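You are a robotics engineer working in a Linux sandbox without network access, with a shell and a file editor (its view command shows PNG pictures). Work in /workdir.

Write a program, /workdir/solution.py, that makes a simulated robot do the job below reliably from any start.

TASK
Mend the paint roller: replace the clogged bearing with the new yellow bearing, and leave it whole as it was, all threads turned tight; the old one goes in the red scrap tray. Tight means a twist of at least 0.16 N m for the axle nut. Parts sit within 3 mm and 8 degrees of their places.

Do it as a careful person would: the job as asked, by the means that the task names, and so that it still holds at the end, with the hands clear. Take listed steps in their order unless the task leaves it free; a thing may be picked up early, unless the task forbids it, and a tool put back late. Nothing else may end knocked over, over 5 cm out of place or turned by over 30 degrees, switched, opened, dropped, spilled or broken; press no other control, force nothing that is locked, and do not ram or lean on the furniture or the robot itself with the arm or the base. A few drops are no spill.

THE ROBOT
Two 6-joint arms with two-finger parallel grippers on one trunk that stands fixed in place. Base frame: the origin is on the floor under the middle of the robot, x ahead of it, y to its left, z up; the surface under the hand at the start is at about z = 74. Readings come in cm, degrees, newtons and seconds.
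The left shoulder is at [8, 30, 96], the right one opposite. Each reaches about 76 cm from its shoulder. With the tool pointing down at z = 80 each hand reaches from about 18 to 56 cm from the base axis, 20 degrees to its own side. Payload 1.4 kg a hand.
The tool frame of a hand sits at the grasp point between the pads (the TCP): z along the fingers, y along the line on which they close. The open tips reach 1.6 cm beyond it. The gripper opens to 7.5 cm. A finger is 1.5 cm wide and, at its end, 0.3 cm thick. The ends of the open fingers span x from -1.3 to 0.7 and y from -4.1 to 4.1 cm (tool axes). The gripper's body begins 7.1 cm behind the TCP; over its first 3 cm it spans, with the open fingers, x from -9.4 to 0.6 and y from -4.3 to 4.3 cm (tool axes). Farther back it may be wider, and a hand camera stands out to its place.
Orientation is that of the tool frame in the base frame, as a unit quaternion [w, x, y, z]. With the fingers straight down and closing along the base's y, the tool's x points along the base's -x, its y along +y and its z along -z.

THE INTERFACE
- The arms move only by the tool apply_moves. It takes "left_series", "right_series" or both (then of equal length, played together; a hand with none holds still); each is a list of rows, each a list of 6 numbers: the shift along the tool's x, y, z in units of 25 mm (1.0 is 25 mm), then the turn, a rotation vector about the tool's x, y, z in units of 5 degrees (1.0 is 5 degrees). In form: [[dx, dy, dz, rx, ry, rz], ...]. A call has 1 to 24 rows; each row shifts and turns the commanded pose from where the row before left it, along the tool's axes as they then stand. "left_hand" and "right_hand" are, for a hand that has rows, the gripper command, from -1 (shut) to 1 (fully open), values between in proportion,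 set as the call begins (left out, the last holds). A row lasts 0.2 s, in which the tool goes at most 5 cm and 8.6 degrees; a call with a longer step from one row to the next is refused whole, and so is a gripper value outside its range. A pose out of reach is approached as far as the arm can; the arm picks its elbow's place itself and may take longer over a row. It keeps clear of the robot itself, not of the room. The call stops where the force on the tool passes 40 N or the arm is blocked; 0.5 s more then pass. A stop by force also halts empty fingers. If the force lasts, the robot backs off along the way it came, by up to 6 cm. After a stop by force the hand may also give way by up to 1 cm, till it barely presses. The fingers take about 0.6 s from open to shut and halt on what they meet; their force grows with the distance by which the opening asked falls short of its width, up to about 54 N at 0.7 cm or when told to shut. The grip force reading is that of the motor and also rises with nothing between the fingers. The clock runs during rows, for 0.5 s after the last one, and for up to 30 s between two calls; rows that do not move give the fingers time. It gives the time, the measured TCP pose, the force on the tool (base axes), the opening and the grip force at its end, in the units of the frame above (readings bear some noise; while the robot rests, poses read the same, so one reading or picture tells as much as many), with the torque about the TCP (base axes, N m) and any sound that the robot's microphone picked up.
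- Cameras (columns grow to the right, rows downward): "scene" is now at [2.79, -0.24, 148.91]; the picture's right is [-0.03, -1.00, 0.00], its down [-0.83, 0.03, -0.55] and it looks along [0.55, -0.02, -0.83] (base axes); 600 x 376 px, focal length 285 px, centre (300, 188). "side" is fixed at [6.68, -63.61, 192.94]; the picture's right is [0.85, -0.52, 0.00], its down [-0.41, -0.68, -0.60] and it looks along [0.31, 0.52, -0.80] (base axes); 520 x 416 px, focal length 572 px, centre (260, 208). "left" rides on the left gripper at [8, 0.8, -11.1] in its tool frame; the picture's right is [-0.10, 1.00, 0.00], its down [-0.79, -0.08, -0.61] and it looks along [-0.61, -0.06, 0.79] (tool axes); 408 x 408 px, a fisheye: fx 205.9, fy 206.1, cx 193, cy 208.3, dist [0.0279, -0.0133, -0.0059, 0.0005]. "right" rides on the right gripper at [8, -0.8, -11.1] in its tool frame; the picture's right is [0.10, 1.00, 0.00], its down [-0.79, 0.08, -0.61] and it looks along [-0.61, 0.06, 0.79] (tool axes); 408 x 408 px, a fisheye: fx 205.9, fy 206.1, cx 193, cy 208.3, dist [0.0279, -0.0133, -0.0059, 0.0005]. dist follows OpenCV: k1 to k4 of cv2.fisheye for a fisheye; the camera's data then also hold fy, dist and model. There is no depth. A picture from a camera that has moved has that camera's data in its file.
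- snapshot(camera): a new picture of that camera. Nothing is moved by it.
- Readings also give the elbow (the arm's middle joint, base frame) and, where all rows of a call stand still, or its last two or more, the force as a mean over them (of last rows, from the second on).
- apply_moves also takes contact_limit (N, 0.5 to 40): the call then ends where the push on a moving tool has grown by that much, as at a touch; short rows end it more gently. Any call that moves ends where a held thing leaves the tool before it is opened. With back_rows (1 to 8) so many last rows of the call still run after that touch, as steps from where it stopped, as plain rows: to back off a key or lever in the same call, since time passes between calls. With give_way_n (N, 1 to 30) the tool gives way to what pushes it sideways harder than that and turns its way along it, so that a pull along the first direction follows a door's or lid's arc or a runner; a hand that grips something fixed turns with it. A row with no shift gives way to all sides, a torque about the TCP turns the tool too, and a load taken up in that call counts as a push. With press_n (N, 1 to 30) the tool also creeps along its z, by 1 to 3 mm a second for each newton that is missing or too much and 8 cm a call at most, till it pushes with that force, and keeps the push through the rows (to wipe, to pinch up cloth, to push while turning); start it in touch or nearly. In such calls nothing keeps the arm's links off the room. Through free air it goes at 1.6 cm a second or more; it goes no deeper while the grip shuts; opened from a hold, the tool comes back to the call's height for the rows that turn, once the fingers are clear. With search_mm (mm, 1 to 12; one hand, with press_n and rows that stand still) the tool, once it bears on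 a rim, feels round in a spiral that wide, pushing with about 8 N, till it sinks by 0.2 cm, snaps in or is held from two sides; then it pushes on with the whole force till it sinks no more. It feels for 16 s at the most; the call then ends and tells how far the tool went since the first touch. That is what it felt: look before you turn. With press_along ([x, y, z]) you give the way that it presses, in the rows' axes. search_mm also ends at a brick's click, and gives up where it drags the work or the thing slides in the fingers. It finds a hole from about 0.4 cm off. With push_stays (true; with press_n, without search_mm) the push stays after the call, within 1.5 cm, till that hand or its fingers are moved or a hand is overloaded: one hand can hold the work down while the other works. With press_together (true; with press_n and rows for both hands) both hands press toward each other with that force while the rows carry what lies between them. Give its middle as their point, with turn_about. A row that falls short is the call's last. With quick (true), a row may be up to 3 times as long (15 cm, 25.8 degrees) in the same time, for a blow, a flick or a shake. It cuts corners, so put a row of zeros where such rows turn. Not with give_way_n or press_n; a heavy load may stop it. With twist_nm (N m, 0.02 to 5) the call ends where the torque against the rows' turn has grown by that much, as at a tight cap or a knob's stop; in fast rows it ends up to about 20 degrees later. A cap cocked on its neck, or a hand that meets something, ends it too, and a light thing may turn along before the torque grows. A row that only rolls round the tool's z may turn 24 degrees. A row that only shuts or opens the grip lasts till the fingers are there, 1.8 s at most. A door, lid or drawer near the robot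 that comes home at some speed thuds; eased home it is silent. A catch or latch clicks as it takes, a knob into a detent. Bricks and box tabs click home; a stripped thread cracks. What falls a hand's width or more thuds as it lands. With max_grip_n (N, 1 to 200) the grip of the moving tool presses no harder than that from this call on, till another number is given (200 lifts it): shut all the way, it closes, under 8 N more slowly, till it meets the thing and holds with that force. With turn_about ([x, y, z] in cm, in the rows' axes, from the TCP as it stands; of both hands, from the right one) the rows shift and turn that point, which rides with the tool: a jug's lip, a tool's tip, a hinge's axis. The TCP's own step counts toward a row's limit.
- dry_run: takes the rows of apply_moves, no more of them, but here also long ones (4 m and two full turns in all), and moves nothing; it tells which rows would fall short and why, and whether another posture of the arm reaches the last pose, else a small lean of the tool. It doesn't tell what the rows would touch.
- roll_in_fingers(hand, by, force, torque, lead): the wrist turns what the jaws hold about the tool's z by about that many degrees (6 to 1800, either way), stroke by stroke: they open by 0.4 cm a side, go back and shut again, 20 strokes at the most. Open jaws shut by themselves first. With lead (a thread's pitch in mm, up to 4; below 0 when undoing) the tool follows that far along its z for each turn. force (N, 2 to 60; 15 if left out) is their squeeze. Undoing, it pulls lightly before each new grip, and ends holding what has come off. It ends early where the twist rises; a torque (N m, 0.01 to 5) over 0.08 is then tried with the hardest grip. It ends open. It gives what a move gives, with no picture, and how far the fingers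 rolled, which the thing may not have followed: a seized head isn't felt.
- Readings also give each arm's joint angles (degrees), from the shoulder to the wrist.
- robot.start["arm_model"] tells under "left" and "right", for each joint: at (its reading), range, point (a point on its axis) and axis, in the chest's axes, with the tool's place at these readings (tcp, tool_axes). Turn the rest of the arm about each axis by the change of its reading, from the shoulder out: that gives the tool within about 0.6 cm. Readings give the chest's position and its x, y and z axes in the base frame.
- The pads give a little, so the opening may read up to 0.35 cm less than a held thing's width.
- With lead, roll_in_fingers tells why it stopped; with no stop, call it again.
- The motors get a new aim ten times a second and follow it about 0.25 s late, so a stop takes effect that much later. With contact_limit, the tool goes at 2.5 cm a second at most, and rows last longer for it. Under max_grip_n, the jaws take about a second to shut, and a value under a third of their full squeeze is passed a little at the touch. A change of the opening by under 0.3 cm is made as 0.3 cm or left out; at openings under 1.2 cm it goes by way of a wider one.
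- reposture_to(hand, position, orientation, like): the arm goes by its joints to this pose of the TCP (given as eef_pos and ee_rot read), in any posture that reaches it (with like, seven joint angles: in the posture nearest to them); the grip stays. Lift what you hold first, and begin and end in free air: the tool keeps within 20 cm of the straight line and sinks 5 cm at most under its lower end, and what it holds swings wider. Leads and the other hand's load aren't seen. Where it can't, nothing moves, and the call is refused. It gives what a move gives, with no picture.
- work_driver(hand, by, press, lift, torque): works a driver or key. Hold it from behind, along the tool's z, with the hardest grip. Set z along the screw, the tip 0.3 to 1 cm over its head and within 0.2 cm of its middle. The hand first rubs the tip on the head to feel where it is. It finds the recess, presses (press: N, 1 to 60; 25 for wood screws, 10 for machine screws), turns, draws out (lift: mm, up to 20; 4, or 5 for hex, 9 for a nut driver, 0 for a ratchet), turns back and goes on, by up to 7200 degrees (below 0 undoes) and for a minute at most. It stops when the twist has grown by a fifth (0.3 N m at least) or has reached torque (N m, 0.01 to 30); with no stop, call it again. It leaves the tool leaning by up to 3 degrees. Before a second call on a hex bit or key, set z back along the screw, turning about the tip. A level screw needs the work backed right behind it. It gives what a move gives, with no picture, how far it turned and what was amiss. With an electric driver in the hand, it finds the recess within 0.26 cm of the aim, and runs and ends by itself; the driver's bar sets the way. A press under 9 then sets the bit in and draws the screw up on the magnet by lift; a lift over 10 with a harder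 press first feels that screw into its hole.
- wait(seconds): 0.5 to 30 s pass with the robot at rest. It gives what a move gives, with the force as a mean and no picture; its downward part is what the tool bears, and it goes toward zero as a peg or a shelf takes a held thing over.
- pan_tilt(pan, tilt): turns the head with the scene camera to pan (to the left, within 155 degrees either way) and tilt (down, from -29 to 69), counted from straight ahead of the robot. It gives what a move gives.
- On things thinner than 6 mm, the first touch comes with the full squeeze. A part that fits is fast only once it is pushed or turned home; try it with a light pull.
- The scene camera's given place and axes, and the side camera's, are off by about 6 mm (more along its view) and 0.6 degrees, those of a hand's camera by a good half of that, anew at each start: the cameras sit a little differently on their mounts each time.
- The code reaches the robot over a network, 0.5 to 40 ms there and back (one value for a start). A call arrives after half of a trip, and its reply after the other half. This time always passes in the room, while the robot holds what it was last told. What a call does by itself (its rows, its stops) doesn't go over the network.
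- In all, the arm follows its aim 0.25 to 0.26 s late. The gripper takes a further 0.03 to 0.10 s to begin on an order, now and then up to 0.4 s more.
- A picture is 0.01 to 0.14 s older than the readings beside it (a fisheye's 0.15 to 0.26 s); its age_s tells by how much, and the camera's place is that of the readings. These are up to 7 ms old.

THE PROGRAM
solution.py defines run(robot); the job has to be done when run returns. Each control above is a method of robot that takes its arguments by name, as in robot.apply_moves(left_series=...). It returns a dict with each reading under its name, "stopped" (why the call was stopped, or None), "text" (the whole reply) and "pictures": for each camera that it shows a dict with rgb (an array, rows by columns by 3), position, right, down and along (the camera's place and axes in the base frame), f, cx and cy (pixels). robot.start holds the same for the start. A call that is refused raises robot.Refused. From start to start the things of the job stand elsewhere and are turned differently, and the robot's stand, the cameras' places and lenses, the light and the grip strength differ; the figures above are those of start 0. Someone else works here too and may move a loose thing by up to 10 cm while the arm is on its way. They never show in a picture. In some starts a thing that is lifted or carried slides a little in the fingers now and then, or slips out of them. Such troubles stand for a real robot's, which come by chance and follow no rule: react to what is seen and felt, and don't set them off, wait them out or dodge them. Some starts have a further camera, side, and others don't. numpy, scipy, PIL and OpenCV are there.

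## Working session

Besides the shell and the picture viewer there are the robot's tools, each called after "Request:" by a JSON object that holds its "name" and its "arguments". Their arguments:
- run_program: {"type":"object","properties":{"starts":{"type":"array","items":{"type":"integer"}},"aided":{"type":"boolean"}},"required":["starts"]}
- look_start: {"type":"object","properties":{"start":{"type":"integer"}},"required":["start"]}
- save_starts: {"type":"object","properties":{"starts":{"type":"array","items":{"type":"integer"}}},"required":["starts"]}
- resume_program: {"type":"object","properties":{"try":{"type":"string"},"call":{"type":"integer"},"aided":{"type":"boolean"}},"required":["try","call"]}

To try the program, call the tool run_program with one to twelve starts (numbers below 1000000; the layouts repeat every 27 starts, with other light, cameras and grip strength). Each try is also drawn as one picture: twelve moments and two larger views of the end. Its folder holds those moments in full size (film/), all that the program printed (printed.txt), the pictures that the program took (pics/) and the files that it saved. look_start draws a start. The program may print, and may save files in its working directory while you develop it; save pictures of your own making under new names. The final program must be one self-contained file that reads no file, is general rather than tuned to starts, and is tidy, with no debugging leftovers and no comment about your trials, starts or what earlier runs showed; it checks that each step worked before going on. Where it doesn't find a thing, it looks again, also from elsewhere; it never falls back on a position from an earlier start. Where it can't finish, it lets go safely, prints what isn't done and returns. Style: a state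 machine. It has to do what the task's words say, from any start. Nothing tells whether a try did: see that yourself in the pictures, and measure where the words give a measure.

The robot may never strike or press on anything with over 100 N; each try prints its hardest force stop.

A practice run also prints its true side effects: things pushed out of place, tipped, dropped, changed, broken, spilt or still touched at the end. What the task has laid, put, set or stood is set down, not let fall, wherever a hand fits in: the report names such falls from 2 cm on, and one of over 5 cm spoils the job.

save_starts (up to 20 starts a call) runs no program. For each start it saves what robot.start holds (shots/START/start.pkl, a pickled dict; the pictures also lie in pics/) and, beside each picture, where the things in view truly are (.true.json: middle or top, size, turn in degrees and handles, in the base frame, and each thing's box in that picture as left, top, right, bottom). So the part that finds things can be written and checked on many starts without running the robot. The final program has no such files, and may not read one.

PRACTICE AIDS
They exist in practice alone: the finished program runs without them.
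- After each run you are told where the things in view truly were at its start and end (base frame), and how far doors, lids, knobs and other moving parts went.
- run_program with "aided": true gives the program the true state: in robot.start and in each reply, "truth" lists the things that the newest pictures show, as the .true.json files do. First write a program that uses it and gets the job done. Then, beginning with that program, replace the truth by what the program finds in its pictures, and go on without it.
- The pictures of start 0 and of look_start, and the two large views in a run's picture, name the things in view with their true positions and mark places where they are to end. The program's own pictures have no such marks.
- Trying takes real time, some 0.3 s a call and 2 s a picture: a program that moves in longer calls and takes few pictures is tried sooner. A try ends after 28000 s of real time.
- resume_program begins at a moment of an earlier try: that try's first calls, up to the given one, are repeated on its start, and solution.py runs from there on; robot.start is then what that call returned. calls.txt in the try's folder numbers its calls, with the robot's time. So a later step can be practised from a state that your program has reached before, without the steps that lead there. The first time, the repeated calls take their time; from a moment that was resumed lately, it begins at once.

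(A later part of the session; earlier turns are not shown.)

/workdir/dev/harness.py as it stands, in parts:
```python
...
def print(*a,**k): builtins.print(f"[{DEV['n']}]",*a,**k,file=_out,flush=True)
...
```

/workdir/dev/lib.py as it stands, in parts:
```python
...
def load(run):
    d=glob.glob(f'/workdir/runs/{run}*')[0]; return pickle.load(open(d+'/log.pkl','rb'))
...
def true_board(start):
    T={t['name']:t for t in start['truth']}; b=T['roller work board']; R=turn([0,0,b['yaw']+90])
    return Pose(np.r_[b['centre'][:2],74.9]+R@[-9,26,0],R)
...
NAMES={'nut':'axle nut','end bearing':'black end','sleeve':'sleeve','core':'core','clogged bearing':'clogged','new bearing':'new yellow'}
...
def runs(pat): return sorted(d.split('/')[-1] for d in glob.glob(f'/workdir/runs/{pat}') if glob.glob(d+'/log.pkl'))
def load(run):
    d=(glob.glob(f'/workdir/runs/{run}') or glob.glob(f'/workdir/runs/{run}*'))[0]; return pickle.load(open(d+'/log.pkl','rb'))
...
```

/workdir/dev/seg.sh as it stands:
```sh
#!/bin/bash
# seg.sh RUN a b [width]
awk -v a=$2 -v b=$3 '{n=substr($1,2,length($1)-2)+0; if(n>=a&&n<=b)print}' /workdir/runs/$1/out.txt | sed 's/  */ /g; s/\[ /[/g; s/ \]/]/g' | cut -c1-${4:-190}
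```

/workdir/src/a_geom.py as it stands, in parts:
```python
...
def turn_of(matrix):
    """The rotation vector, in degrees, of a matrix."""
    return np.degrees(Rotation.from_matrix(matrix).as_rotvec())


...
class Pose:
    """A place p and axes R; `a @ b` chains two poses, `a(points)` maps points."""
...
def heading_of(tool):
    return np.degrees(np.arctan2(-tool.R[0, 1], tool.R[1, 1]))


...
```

```bash
cd /workdir && dev/seg.sh 027_start24 410 612 | grep -v "travel\|align" | cut -c1-170
```

```text
[410] fit new bearing [-0.1 -0.01 3.] tilt 0.0 moved [0.02 -0.02 0.] agree 1.00 col 0.99 | err [-0.1 0.09 0.05] tilt 0 foot 3.0
[410] put_on
[410] fetch sleeve left (20,)
[410] park
[410] approach sleeve 20 0.0
[416] fit sleeve [8.88 -9.06 -0.05] tilt 0.3 moved [-0.08 -0.03 -0.05] agree 0.93 col 1.00 | err [-0.04 0.05 -0.] tilt 0 foot 0.0
[420] fit sleeve [8.89 -9.07 -0.04] tilt 0.4 moved [0.01 -0.01 -0.04] agree 0.93 col 1.00 | err [-0.04 0.04 0.01] tilt 0 foot 0.0
[423] settle 3 calls [0.15 0.11 0.1] -> [-0.03 0.03 -0.17] 0.9 deg
[427] settle 3 calls [-0.17 -0.01 -0.54] -> [-0.1 -0.01 -0.06] 0.5 deg
[427] = approach True
[429] after shut tcp [8.48 -7.14 10.94] lag [-0. -0.1 0.2 -0.2 0. 0.2] F [-3.4, 1.3, -0.5] T [-0.05, -0.05, 0.03] w 1.22 20.8
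[431] fit sleeve [9.3 -9.79 0.04] tilt 3.7 moved [0.41 -0.72 0.04] agree 0.92 col 0.98 | err [0.07 0.03 -0.12] tilt 4 foot 0.0
[432] after carry part [8.54 -9.16 1.95] lag [0.2 0.2 -0.7 0.4 0.8 0.4] F [-3.3, 0.6, -0.8] T [-0.07, -0.02, -0.01] w 1.21 19.8
[434] fit sleeve [8.63 -9.27 1.98] tilt 1.7 moved [0.05 -0.22 0.04] agree 0.93 col 0.98 | err [0.08 0.06 -0.07] tilt 2 foot 2.0
[434] fit sleeve [8.61 -9.27 2.02] tilt 1.7 moved [0.03 -0.22 0.08] agree 0.93 col 0.98 | err [0.05 0.07 -0.04] tilt 2 foot 2.0
[438] fit sleeve [-0.28 -0.24 16.55] tilt 1.2 moved [-0.01 -0.15 0.] agree 0.91 col 0.98 | err [-0.11 0.02 -0.1] tilt 2 foot 16.6
[438] fit sleeve [-0.28 -0.25 16.55] tilt 1.2 moved [-0.01 -0.16 0.] agree 0.91 col 0.98 | err [-0.11 0.02 -0.1] tilt 2 foot 16.6
[439] settle 1 calls [0.24 0.23 -0.29] -> [0.04 0.1 -0.14] 0.9 deg
[441] fit sleeve [-0.08 -0.03 16.42] tilt 0.8 moved [-0.01 -0. 0.02] agree 0.91 col 0.98 | err [-0.12 -0.01 -0.13] tilt 1 foot 16.5
[442] after carry part [-0.27 -0.13 5.75] lag [0.1 0.1 -0. -0.5 0.5 0.2] F [2.1, 0.6, 1.9] T [-0.02, 0.05, -0.03] w 1.18 18.5
[444] fit sleeve [-0.28 -0.12 5.73] tilt 0.4 moved [-0.01 -0.01 0.] agree 0.90 col 0.98 | err [-0.05 0.01 -0.22] tilt 1 foot 5.8
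[444] slip_over [-0.06 0.01] 4.7 -12.717429051243869
[445] after carry part [-0.25 -0.13 4.92] lag [0.2 -0.4 0.1 -0.7 0.7 0.1] F [2.9, 0.0, 0.4] T [-0.05, 0.06, -0.05] w 1.18 17.7
[457] settle 12 calls [0.3 0.14 0.08] -> [0.35 0.04 0.18] 0.7 deg
[459] fit sleeve [-0.4 -0.01 4.85] tilt 0.3 moved [-0.06 0.02 0.02] agree 0.88 col 0.98 | err [-0.07 -0.01 -0.2] tilt 0 foot 5.0
[465] settle 6 calls [0.46 0.02 0.16] -> [0.03 -0.01 -0.06] 0.5 deg
[467] fit sleeve [0.13 -0.1 5.06] tilt 1.4 moved [0.1 -0.04 -0.01] agree 0.90 col 0.98 | err [0.02 0.03 -0.19] tilt 1 foot 5.2
[479] settle 12 calls [-0.08 0.07 -0.03] -> [0.16 0.05 0.22] 0.8 deg
[481] fit sleeve [-0.07 -0.05 4.77] tilt 1.1 moved [0.01 -0.01 -0.02] agree 0.91 col 0.98 | err [0.03 -0.02 -0.18] tilt 1 foot 4.9
[484] fit sleeve [-0.38 -0.06 4.47] tilt 0.6 moved [0.02 -0.03 -0.] agree 0.93 col 0.98 | err [-0.01 -0.02 -0.18] tilt 0 foot 4.7
[484] after tap part [-0.38 -0.05 4.49] lag [-0.1 1.3 0.1 -0.3 -0. 0.1] F [-5.1, 1.0, 2.1] T [-0.05, 0.0, 0.01] w 1.18 17.9
[484] = tap 4.47
[485] after carry part [-0.42 0.01 4.8] lag [0.1 -0.1 -0.8 0.1 0.6 0.5] F [-3.4, 0.0, -2.2] T [-0.03, -0.04, -0.03] w 1.18 16.6
[489] settle 4 calls [0.42 0.04 0.2] -> [-0. 0.02 0.06] 0.2 deg
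[491] fit sleeve [0.02 0.01 4.93] tilt 0.6 moved [0. -0.03 0.01] agree 0.93 col 0.98 | err [-0.02 0.04 -0.22] tilt 0 foot 5.1
[494] fit sleeve [-0.29 0.01 4.51] tilt 0.8 moved [-0. -0.05 0.01] agree 0.96 col 0.98 | err [-0.05 0.07 -0.24] tilt 1 foot 4.6
[494] after tap part [-0.3 0.05 4.49] lag [-0. 1.4 -0. 0. -0. 0.] F [-4.5, -0.7, 1.9] T [-0.06, -0.05, -0.01] w 1.16 17.2
[494] = tap 4.51
[495] after carry part [-0.32 -0.04 4.79] lag [0.3 -1.2 -0.6 0.1 0.5 0.5] F [0.7, 0.5, -2.9] T [-0.03, -0.05, 0.0] w 1.15 16.4
[507] settle 12 calls [0.38 -0.05 0.21] -> [-0.07 0.16 -0.05] 0.9 deg
[509] fit sleeve [0.16 -0.07 5.04] tilt 1.4 moved [0.06 0.05 0.] agree 0.93 col 0.97 | err [-0.06 0.01 -0.11] tilt 1 foot 5.1
[521] settle 12 calls [-0.11 -0.07 -0.04] -> [-0.13 -0.03 0.15] 2.0 deg
[523] fit sleeve [0.21 -0.13 4.81] tilt 2.2 moved [0.05 0.01 -0.03] agree 0.89 col 0.97 | err [0.03 0.02 -0.15] tilt 2 foot 4.8
[535] settle 12 calls [-0.14 -0.01 0.2] -> [0.52 0.05 0.17] 1.9 deg
[537] fit sleeve [-0.45 -0.26 4.9] tilt 2.3 moved [-0. -0.12 0.02] agree 0.92 col 0.98 | err [-0.05 0.07 -0.16] tilt 2 foot 5.0
[540] fit sleeve [-0.5 -0.22 4.43] tilt 1.7 moved [-0. -0.02 -0.02] agree 0.94 col 0.97 | err [-0.04 0.01 -0.22] tilt 1 foot 4.6
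[540] after tap part [-0.5 -0.21 4.43] lag [-0.1 1.4 -0.1 -0.3 -0. -0.1] F [-4.4, 0.6, 1.0] T [-0.05, -0.01, -0.01] w 1.1 24.9
[540] = tap 4.43
[541] after carry part [-0.18 0.19 4.84] lag [-0.2 0.6 -1. 0.5 0.1 -0.2] F [-0.3, -0.5, -0.5] T [-0.03, -0.02, 0.02] w 1.1 24.2
[553] settle 12 calls [0.3 -0.09 0.17] -> [0.34 0. 0.18] 1.2 deg
[555] fit sleeve [-0.25 0.1 4.82] tilt 0.8 moved [0. -0.02 -0.01] agree 0.91 col 0.98 | err [0.03 0.04 -0.23] tilt 1 foot 5.0
[567] settle 12 calls [0.36 -0.04 0.19] -> [0.17 0.07 0.01] 1.2 deg
[569] fit sleeve [-0.03 -0.08 4.97] tilt 1.5 moved [0.02 -0. -0.01] agree 0.90 col 0.97 | err [0.04 0.01 -0.18] tilt 1 foot 5.1
[581] settle 12 calls [0.17 0.15 0.03] -> [0.06 0. 0.11] 1.3 deg
[583] fit sleeve [0.06 -0.01 4.87] tilt 1.8 moved [0.02 -0.02 -0.02] agree 0.91 col 0.97 | err [0.01 0.06 -0.18] tilt 1 foot 5.0
[586] Trouble: the sleeve has slipped out of the fingers.
[587] TRUE clogged bearing [-4.1 -28.1 0.8] tilt 0 foot 0.0 | believed [-4.12 -27.94 0.]
[587] TRUE new bearing [-0.1 0. 3.8] tilt 0 foot 3.0 | believed [-0.1 -0.01 3.]
[587] TRUE sleeve [0. 0. 8.4] tilt 0 foot 3.5 | believed [-0.3 -0.01 3.83]
[587] TRUE end bearing [-2.9 -13.4 0.5] tilt 0 foot 0.0 | believed [-2.94 -13.21 0.]
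[587] TRUE nut [3.9 -15. 0.7] tilt 0 foot 0.0 | believed [3.89 -14.77 0.]
[587] recover
[589] inspect
[589] park
[592] fit new bearing [-0.15 0.1 3.] tilt 0.0 moved [-0.08 0.09 -0.] agree 0.26 col 0.00 | err [-0.05 0.1 0.05] tilt 0 foot 3.0
[595] fit new bearing [-0.11 -0.05 3.] tilt 0.0 moved [-0.06 -0.07 0.] agree 0.29 col 0.00 | err [-0.01 -0.05 0.05] tilt 0 foot 3.0
[598] fit new bearing [-0.27 -0.13 2.99] tilt 0.0 moved [-0.23 -0.12 -0.01] agree 0.35 col 0.00 | err [-0.17 -0.13 0.04] tilt 0 foot 3.0
[598] = seen_on_axle False
[601] fit clogged bearing [-4.11 -27.99 -0.] tilt 0.0 moved [0. -0.05 -0.] agree 0.81 col 0.99 | err [-0.01 0.11 0.05] tilt 0 foot 0.0
[601] park
[604] fit new bearing [-0.09 0.01 3.] tilt 0.0 moved [-0.05 0.01 0.] agree 0.28 col 0.00 | err [0.01 0.01 0.05] tilt 0 foot 3.0
[607] fit new bearing [-0.16 0.06 3.] tilt 0.0 moved [-0.11 0.06 -0.] agree 0.27 col 0.00 | err [-0.06 0.06 0.05] tilt 0 foot 3.0
[610] fit new bearing [-0.22 -0.07 3.] tilt 0.0 moved [-0.17 -0.07 0.] agree 0.30 col 0.00 | err [-0.12 -0.07 0.05] tilt 0 foot 3.0
[610] = seen_on_axle False
[610] fit end bearing [-2.95 -13.29 -0.] tilt 0.0 moved [-0.01 -0.08 -0.] agree 1.00 col 1.00 | err [-0.05 0.11 0.05] tilt 0 foot 0.0
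[610] fit nut [3.86 -14.97 -0.] tilt 0.0 moved [-0.03 -0.2 -0.] agree 0.62 col 1.00 | err [-0.04 0.03 0.05] tilt 0 foot 0.0
[610] search
[610] park
```

```bash
cd /workdir && dev/seg.sh 027_start39 490 660 | grep -v "travel\|align" | cut -c1-170
```

```text
[490] fit sleeve [14.43 -23.24 2.24] tilt 0.9 moved [0.03 -0.05 0.] agree 0.90 col 0.98 | err [0.16 0.21 -0.11] tilt 1 foot 2.3
[495] fit sleeve [0.09 -0.6 16.46] tilt 1.8 moved [0.16 -0.08 0.04] agree 0.86 col 0.99 | err [0.04 0.03 0.01] tilt 2 foot 16.4
[495] fit sleeve [0.06 -0.66 16.54] tilt 1.8 moved [0.14 -0.14 0.12] agree 0.88 col 0.99 | err [0.01 -0.03 0.09] tilt 2 foot 16.4
[498] settle 3 calls [-0.07 0.59 -0.2] -> [0.03 0.08 0.04] 1.1 deg
[500] fit sleeve [-0.1 -0.03 16.28] tilt 1.0 moved [0.03 -0.03 0.03] agree 0.91 col 0.99 | err [0.09 0.03 0.03] tilt 1 foot 16.2
[501] after carry part [-0.05 -0.17 5.57] lag [-0.2 0.2 -0. -0.4 -0.4 -0.3] F [-4.7, -1.8, -1.6] T [-0.04, 0.01, -0.05] w 1.35 16.7
[503] fit sleeve [-0.09 -0.17 5.64] tilt 0.3 moved [0.04 -0. 0.] agree 0.78 col 0.99 | err [0.04 0.05 -0.01] tilt 0 foot 5.6
[503] slip_over [0.01 0.] 4.7 71.94699867313034
[504] after carry part [-0.06 0.07 5.08] lag [-0.2 0.3 0.5 -0.8 -0.2 -0.2] F [-0.6, 0.6, 1.0] T [0.01, 0.05, 0.0] w 1.35 15.7
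[516] settle 12 calls [0.1 0.06 -0.07] -> [0.06 0.11 0.01] 1.3 deg
[518] fit sleeve [0.17 -0.19 4.98] tilt 0.9 moved [0.06 -0.04 0.01] agree 0.85 col 0.99 | err [0.09 0.04 -0.07] tilt 1 foot 5.0
[521] settle 3 calls [-0.13 0.3 0.03] -> [0.02 -0.04 0.02] 0.6 deg
[523] fit sleeve [0.08 0.18 5.] tilt 0.6 moved [0.01 0.02 0.01] agree 0.83 col 0.99 | err [0.02 0.07 -0.05] tilt 0 foot 5.0
[525] settle 2 calls [-0.01 -0.06 -0.01] -> [0.05 0.01 0.09] 0.5 deg
[527] fit sleeve [0.03 0.05 4.91] tilt 0.5 moved [0.01 -0.01 0.01] agree 0.82 col 0.99 | err [0.04 0.02 -0.04] tilt 0 foot 4.9
[530] fit sleeve [-0. -0.18 4.29] tilt 1.0 moved [0.02 -0.07 0.04] agree 0.82 col 0.98 | err [0.09 -0.05 -0.06] tilt 1 foot 4.3
[530] after tap part [0.03 -0.18 4.27] lag [-0. 0.9 -0.3 0.4 0.2 0.3] F [-2.3, -1.2, 0.5] T [-0.04, -0.01, 0.08] w 1.35 16.6
[530] = tap 4.29
[530] = slip_over [0.01 0.]
[530] seat
[531] after carry part [-0.01 -0.09 4.36] lag [-0.3 -0.5 0.4 -1. -0.7 0.] F [6.1, 3.3, 1.3] T [-0.11, 0.08, 0.09] w 1.35 15.6
[543] settle 12 calls [0.03 0.1 -0.46] -> [-0.04 -0.12 -0.41] 0.8 deg
[545] fit sleeve [0.13 0.01 4.3] tilt 1.6 moved [0.13 -0.08 0.03] agree 0.84 col 0.99 | err [0.04 0.04 -0.05] tilt 2 foot 4.2
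[545] fit sleeve [0.12 -0.02 4.34] tilt 1.6 moved [0.12 -0.12 0.07] agree 0.83 col 0.99 | err [0.03 0.01 -0.02] tilt 2 foot 4.2
[557] settle 12 calls [-0.1 0.01 -0.41] -> [0.05 -0.08 -0.44] 2.7 deg
[559] fit sleeve [0.12 0.02 4.32] tilt 3.0 moved [0.03 -0.03 0.01] agree 0.83 col 0.99 | err [0.05 0.04 -0.03] tilt 3 foot 4.2
[560] after carry part [0.08 0.15 4.18] lag [-0.4 0.3 1. -1.7 -0.9 0.1] F [3.5, 2.2, 4.5] T [-0.27, 0.09, -0.06] w 1.33 16.8
[562] fit sleeve [0.13 0.14 4.23] tilt 1.3 moved [0.12 -0.04 0.02] agree 0.82 col 0.99 | err [0.14 0.01 -0.02] tilt 1 foot 4.2
[563] after carry part [0.16 0.01 4.6] lag [0. -0.2 -0.5 0.1 -0.5 0.] F [-3.2, -1.2, -2.9] T [-0.02, -0.08, -0.05] w 1.33 16.2
[575] settle 12 calls [-0.14 -0.01 -0.7] -> [-0.02 -0.11 -0.4] 0.8 deg
[577] fit sleeve [0.08 0.01 4.24] tilt 0.9 moved [-0.03 -0.06 0.01] agree 0.84 col 0.99 | err [0.07 0. -0.01] tilt 1 foot 4.2
[589] settle 12 calls [-0.04 -0.01 -0.34] -> [-0.06 -0.04 -0.33] 1.6 deg
[591] fit sleeve [0.13 0.03 4.22] tilt 1.7 moved [-0.02 -0.03 -0.] agree 0.84 col 0.99 | err [0.1 -0.06 -0.03] tilt 2 foot 4.2
[592] after carry part [0.11 0.15 4.12] lag [-0.1 0.1 1.2 -1.8 -0.5 0.3] F [2.8, 1.8, 4.4] T [-0.27, 0.12, -0.03] w 1.33 15.9
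[594] fit sleeve [0.12 0.06 4.17] tilt 0.5 moved [0.05 -0.08 0.02] agree 0.83 col 0.98 | err [0.06 -0.03 0.02] tilt 1 foot 4.2
[595] after carry part [0.06 0.03 4.27] lag [-0.3 -0.7 -0.5 0.4 -0.8 0.2] F [0.6, 0.0, -2.2] T [0.01, -0.11, 0.05] w 1.33 16.0
[607] settle 12 calls [-0.04 -0.02 -0.37] -> [0.05 -0.12 -0.31] 0.5 deg
[609] fit sleeve [0.07 0.03 4.18] tilt 0.6 moved [-0. -0.04 0.] agree 0.84 col 0.98 | err [0.03 -0.02 0.03] tilt 0 foot 4.2
[621] settle 12 calls [-0.04 -0.04 -0.26] -> [-0.03 -0. -0.24] 1.1 deg
[623] fit sleeve [0.06 0.03 4.17] tilt 1.0 moved [-0.03 0. -0.01] agree 0.86 col 0.98 | err [0.1 -0.06 0.02] tilt 1 foot 4.1
[624] after carry part [0.19 0.11 4.08] lag [-0.1 0.1 1.1 -1.7 -0.8 -0.7] F [3.4, 2.6, 4.4] T [-0.21, 0.14, -0.1] w 1.33 16.3
[626] fit sleeve [0.11 0.04 4.14] tilt 0.7 moved [0.05 -0.08 0.01] agree 0.80 col 0.98 | err [0.1 0.02 -0.01] tilt 1 foot 4.1
[626] Trouble: the sleeve does not get down to its seat.
[627] TRUE clogged bearing [4.05 -13.27 0.8] tilt 0 foot 0.0 | believed [4.07 -13.28 0.]
[627] TRUE new bearing [-0.05 0.16 3.8] tilt 0 foot 3.0 | believed [-0.07 0.09 3.]
[627] TRUE sleeve [-0.05 0.02 9.1] tilt 1 foot 4.1 | believed [0.11 0.04 4.14]
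[627] TRUE end bearing [12.75 -14.19 0.5] tilt 0 foot 0.0 | believed [12.74 -14.03 0.]
[627] TRUE nut [-5.07 -11.36 0.7] tilt 0 foot 0.0 | believed [-5.12 -11.26 0.]
[627] recover
[628] after carry part [0.14 -0.05 6.26] lag [-0.2 -1.4 -0.8 0.9 -0.7 -0.4] F [0.6, 1.0, -2.0] T [0.04, -0.07, -0.1] w 1.33 16.2
[630] fit sleeve [0.12 -0.01 6.2] tilt 0.3 moved [-0.02 0.04 -0.01] agree 0.84 col 0.99 | err [0.16 -0.01 0.05] tilt 0 foot 6.1
[631] after carry part [0.1 -0.32 16.46] lag [-0. 0.6 -1.4 0.7 0.2 -0.2] F [-5.1, -1.3, -4.4] T [0.05, -0.04, -0.04] w 1.33 16.2
[633] fit sleeve [0.04 -0.26 16.57] tilt 0.3 moved [-0.07 0. 0.01] agree 0.83 col 1.00 | err [0.11 0.02 0.02] tilt 0 foot 16.5
[633] set_down [-4. -25. 0.]
[638] fit sleeve [-3.79 -24.96 2.54] tilt 0.5 moved [-0.02 -0.11 -0.] agree 0.87 col 0.95 | err [0. 0.16 -0.01] tilt 1 foot 2.5
[639] after carry part [-4.04 -25.11 1.12] lag [-0.3 1. 1.1 -1.8 -0.8 -0.3] F [0.4, -1.3, 6.5] T [-0.09, -0.01, 0.02] w 1.33 16.7
[649] settle 10 calls [0.04 0.11 -0.52] -> [0.25 0.14 -0.29] 0.9 deg
[650] after carry part [-4.31 -25.11 0.43] lag [-0.8 2.3 1. -2.7 -0.3 -1.5] F [-3.5, -0.7, 13.8] T [-0.13, 0.13, 0.01] w 1.33 16.5
[652] fit sleeve [-4.14 -24.93 0.51] tilt 1.3 moved [0.18 0.11 0.02] agree 0.93 col 0.91 | err [-0.09 0.17 -0.04] tilt 2 foot 0.5
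[652] fit sleeve [-4.13 -24.93 0.52] tilt 1.3 moved [0.19 0.1 0.03] agree 0.92 col 0.91 | err [-0.08 0.17 -0.03] tilt 2 foot 0.5
[652] let_go sleeve [-4.14 -24.93 0.]
[656] fit sleeve [-4.3 -24.86 0.08] tilt 0.6 moved [-0.15 0.07 0.08] agree 0.71 col 0.87 | err [-0.29 0.35 -0.47] tilt 0 foot 0.5
[656] inspect
[656] park
[660] fit new bearing [-0.09 -0.27 2.99] tilt 0.0 moved [-0.09 -0.24 -0.01] agree 0.20 col 0.00 | err [4.13 24.95 3.04] tilt 0 foot 0.0
```

```bash
cd /workdir && cat dev/lib.py | head -60; python3 - <<'E'
exec(open('/workdir/dev/lib.py').read())
import pickle,glob
for d in sorted(glob.glob('runs/027*')):
    L=pickle.load(open(d+'/log.pkl','rb'))['log']; n=0; out=[]; last={}
    for e in L:
        if e[0]!='call': continue
        n+=1
        if e[1]=='snapshot':
            T={t['name']:t for t in e[3].get('truth',[])}
            last.update(T)
            s,b=T.get('short roller sleeve'),last.get('new yellow bearing')
            if s and b and b['foot_top_z'][0]>77.5 and b['foot_top_z'][0]<78.5 and np.hypot(*(np.array(s['centre'])-b['centre'])[:2])<1 and s['foot_top_z'][0]<80.3:
                x=(round(s['foot_top_z'][0]-74.9,1),int((s['yaw']-b['yaw']+22.5)%45-22.5),'' if 'new yellow bearing' in T else '?')
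                if not out or out[-1]!=x: out.append(x)
    print(d[-7:],' '.join('%.1f:%d%s'%x for x in out[:22]))
E
```

```text
import sys,pickle,glob,json
for f in sorted(glob.glob('/workdir/src/*.py')): exec(open(f).read())
from PIL import Image, ImageDraw
np.set_printoptions(precision=2, suppress=True, linewidth=220)
def load(run):
    d=glob.glob(f'/workdir/runs/{run}*')[0]; return pickle.load(open(d+'/log.pkl','rb'))
def looks(L):
    out=[]; pic=None
    for x in L['log']:
        if x[0]=='call' and x[1]=='snapshot': pic=x
        if x[0]=='look':
            v=View(pic[3]['pictures'][x[1]]); v.read=v.pose; m=x[2]; v.pose=Pose(*m['pose']); v.tool=Pose(*m['tool']); v.n=m['n']; v.width=m['width']; v.agreement=m['agree']; v.side=x[1]
            v.truth=pic[3].get('truth',[]); v.mount=v.tool.inv@v.pose; v.free=hand_mask(v,v.mount,v.width); v.meta=m; out.append(v)
    return out
def true_board(start):
    T={t['name']:t for t in start['truth']}; b=T['roller work board']; R=turn([0,0,b['yaw']+90])
    return Pose(np.r_[b['centre'][:2],74.9]+R@[-9,26,0],R)
def rect(v,origin,ex,ey,half=3.2,res=.02,grid=.5):
    t=np.arange(-half,half+1e-6,res); P=np.array(origin,float)+t[None,:,None]*np.array(ex)+t[::-1,None,None]*np.array(ey)
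    px=v.project(P).astype(np.float32); im=cv2.remap(v.rgb,px[...,0],px[...,1],cv2.INTER_CUBIC).clip(0,255).astype(np.uint8)
    n=len(t)
    if grid:
        for g in np.arange(-int(half/grid),int(half/grid)+1)*grid:
            k=int(round((g+half)/res)); w=3 if abs(g-round(g))>.01 else 6
            im[n//2-w:n//2+w,k]=(0,255,0); im[k,n//2-w:n//2+w]=(0,255,0)
    return im
def plan(v,c,**k): return rect(v,c,(1,0,0),(0,1,0),**k)
def elev(v,c,**k):
    d=np.array(c)-v.pose.p; d[2]=0; d=unit(d); return rect(v,c,np.cross(d,UP),UP,**k)
def tile(ims,cols,path='/tmp/m.png',labels=None):
    h=max(i.shape[0] for i in ims); w=max(i.shape[1] for i in ims); W=np.zeros((h*((len(ims)+cols-1)//cols),w*min(cols,len(ims)),3),np.uint8)
    for k,i in enumerate(ims):
        i=np.ascontiguousarray(i).clip(0,255).astype(np.uint8)
        if labels: cv2.putText(i,str(labels[k]),(3,12),0,.4,(0,255,0))
        W[(k//cols)*h:(k//cols)*h+i.shape[0],(k%cols)*w:(k%cols)*w+i.shape[1]]=i
    Image.fromarray(W).save(path)
NAMES={'nut':'axle nut','end bearing':'black end','sleeve':'sleeve','core':'core','clogged bearing':'clogged','new bearing':'new yellow'}
def truths(v,B,parts):
    """true poses (upright approximations; tilt reported) of parts in a view"""
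    out={}
    for p in parts:
        for t in v.truth:
            if NAMES[p.name] in t['name'] and 'centre' in t: out[p.name]=(Pose(B.inv(t['centre'])-p.height/2*UP),t['tilt'])
    return out
def runs(pat): return sorted(d.split('/')[-1] for d in glob.glob(f'/workdir/runs/{pat}') if glob.glob(d+'/log.pkl'))
def load(run):
    d=(glob.glob(f'/workdir/runs/{run}') or glob.glob(f'/workdir/runs/{run}*'))[0]; return pickle.load(open(d+'/log.pkl','rb'))
def overlay(v,scale=1.3,parts=True):
    im=cv2.resize(v.rgb.clip(0,255).astype(np.uint8),None,fx=scale,fy=scale,interpolation=cv2.INTER_CUBIC)
    def dots(P,c):
        P=P[v.sees(P,[])]
        for x,y in (v.project(P)+.5)*scale-.5: cv2.circle(im,(int(round(x)),int(round(y))),0 if scale<1.6 else 1,c,-1)
    dots(slab_edges(BOARD,BOARD_EDGE_Z,.7,v.pose.p)[0],(255,0,255)); dots(slab_edges(PLATE,PLATE_EDGE_Z,.4,v.pose.p)[0],(0,255,255))
    if parts:
        for p in roller_parts():
            if p.name in v.meta['parts']:
                g=Pose(*v.meta['parts'][p.name]); dots(g(p.edges(g.inv(v.pose.p))[0][::2]),(0,255,0))
    return im
start16 5.1:-4 5.1:-5 4.2:-5 3.9:-4 3.6:-3 3.5:-3
start17 5.1:4 4.0:6 4.0:3 3.5:3
start18 5.0:-6 5.0:-7 5.0:-6 3.9:-4 3.8:-6 3.6:-6 3.5:-6
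start19 5.2:-5 5.3:-6 5.2:-5 4.7:-5 5.1:-6 4.1:-5 4.0:-5 3.6:-5 3.5:-5
start20 5.0:-11 4.2:-10 3.8:-10 3.5:-10 3.5:-9
start21 5.0:5 4.1:7 4.0:5 3.6:6 3.5:6
start22 5.1:10 4.0:10 4.0:11 3.5:12 3.4:14 3.9:14 3.5:15 3.5:16
start23 5.2:-19 5.1:-19 4.2:-18 4.1:-18 4.2:-18 4.1:-18
start24 5.0:-4 5.2:-4 4.9:-4 4.7:-4 5.1:-4 4.6:-4 5.1:-4 4.8:-5 5.0:-3 4.6:-3 5.0:-4 5.1:-3 5.0:-4 3.5:2
start25 5.2:6 5.1:6 4.7:6 5.2:6 5.2:5 4.9:6 4.2:6 4.0:9 3.9:9 3.5:9 3.5:10 3.5:9
start26 5.1:7 5.1:6 4.2:8 3.9:7 3.6:6 3.5:7
start39 5.0:-17 5.0:-18 4.9:-18 4.3:-18 4.2:-18 4.1:-18
```

```bash
cd /workdir && cat > /tmp/y.py <<'E'
exec(open('/workdir/dev/lib.py').read())
w=lambda a:int(round((a+22.5)%45-22.5))
for r in runs(sys.argv[1]):
    L=load(r); B=true_board(L['start']); by=turn_of(B.R)[2]; out=[]; pic=None; prev=None
    for x in L['log']:
        if x[0]=='call' and x[1]=='snapshot': pic=x
        if x[0]=='look':
            m=x[2]; h=m['held']
            if h:
                t=[t for t in pic[3].get('truth',[]) if NAMES[h] in t['name'] and 'centre' in t]
                hd=heading_of(Pose(*m['tool']))
                if t:
                    v=(w(t[0]['yaw']-by-hd),hd,m['width'])
                    if h!=prev: out.append([h[:3],v,v])
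                    else: out[-1][2]=v
                    prev=h
            else: prev=None
    print(r[-7:],' | '.join('%s %d>%d h%.0f w%.2f'%(n,a[0],b[0],b[1],b[2]) for n,a,b in out if n not in('nut','clo')))
E
python3 /tmp/y.py '027*'
```

```text
start16 end -22>-22 h-32 w4.25 | sle 17>17 h-23 w1.22 | new -16>-17 h-124 w2.47 | sle -6>-6 h-5 w1.32 | end -22>-22 h-15 w4.27
start17 end 21>21 h-34 w4.24 | sle 16>16 h-1 w1.20 | new -10>-10 h-123 w2.56 | sle 19>19 h-13 w1.24 | end 21>22 h-14 w4.26
start18 end 3>3 h-60 w4.61 | sle 4>3 h-16 w1.31 | new -3>-3 h-113 w2.59 | sle 17>17 h-2 w1.30 | end 8>8 h-3 w4.58
start19 end 22>22 h-21 w4.24 | sle -6>-6 h-2 w1.28 | new 1>2 h-114 w2.58 | sle 21>21 h-4 w1.26 | end 22>22 h-3 w4.24
start20 end 8>9 h-40 w4.55 | sle -2>-1 h-7 w1.30 | new -15>-17 h-118 w2.47 | sle -13>-13 h2 w1.30 | end -22>-22 h-9 w4.27
start21 end -22>22 h-34 w4.26 | sle 3>3 h-30 w1.29 | new 22>22 h95 w2.43 | sle 1>2 h-15 w1.29 | end -3>-2 h-15 w4.60
start22 end 22>22 h-15 w4.26 | sle -20>-19 h-7 w1.22 | new -14>-14 h116 w2.52 | sle 15>16 h5 w1.28 | sle 16>16 h6 w1.28 | end 22>-22 h5 w4.24
start23 end 22>22 h-9 w4.25 | sle -19>-20 h-66 w1.37 | new 20>20 h-119 w2.44 | sle -19>-19 h-18 w1.29
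start24 end 3>4 h-22 w4.60 | sle -7>-7 h-2 w1.30 | new 1>5 h-113 w2.58 | sle -9>-5 h-13 w0.00
start25 end -22>22 h-37 w4.26 | sle 6>6 h-12 w1.29 | new -14>-16 h-127 w2.47 | sle 14>13 h-16 w1.29 | end 22>22 h-17 w4.26
start26 end -21>-21 h-32 w4.26 | sle 1>2 h-26 w1.30 | new 22>-22 h81 w2.38 | new -22>-22 h99 w2.42 | sle 2>2 h-10 w1.32 | end -21>-21 h-10 w4.28
start39 end 19>20 h45 w4.32 | sle 20>19 h31 w1.33 | new -2>-6 h161 w2.57 | sle 20>20 h139 w1.33
```

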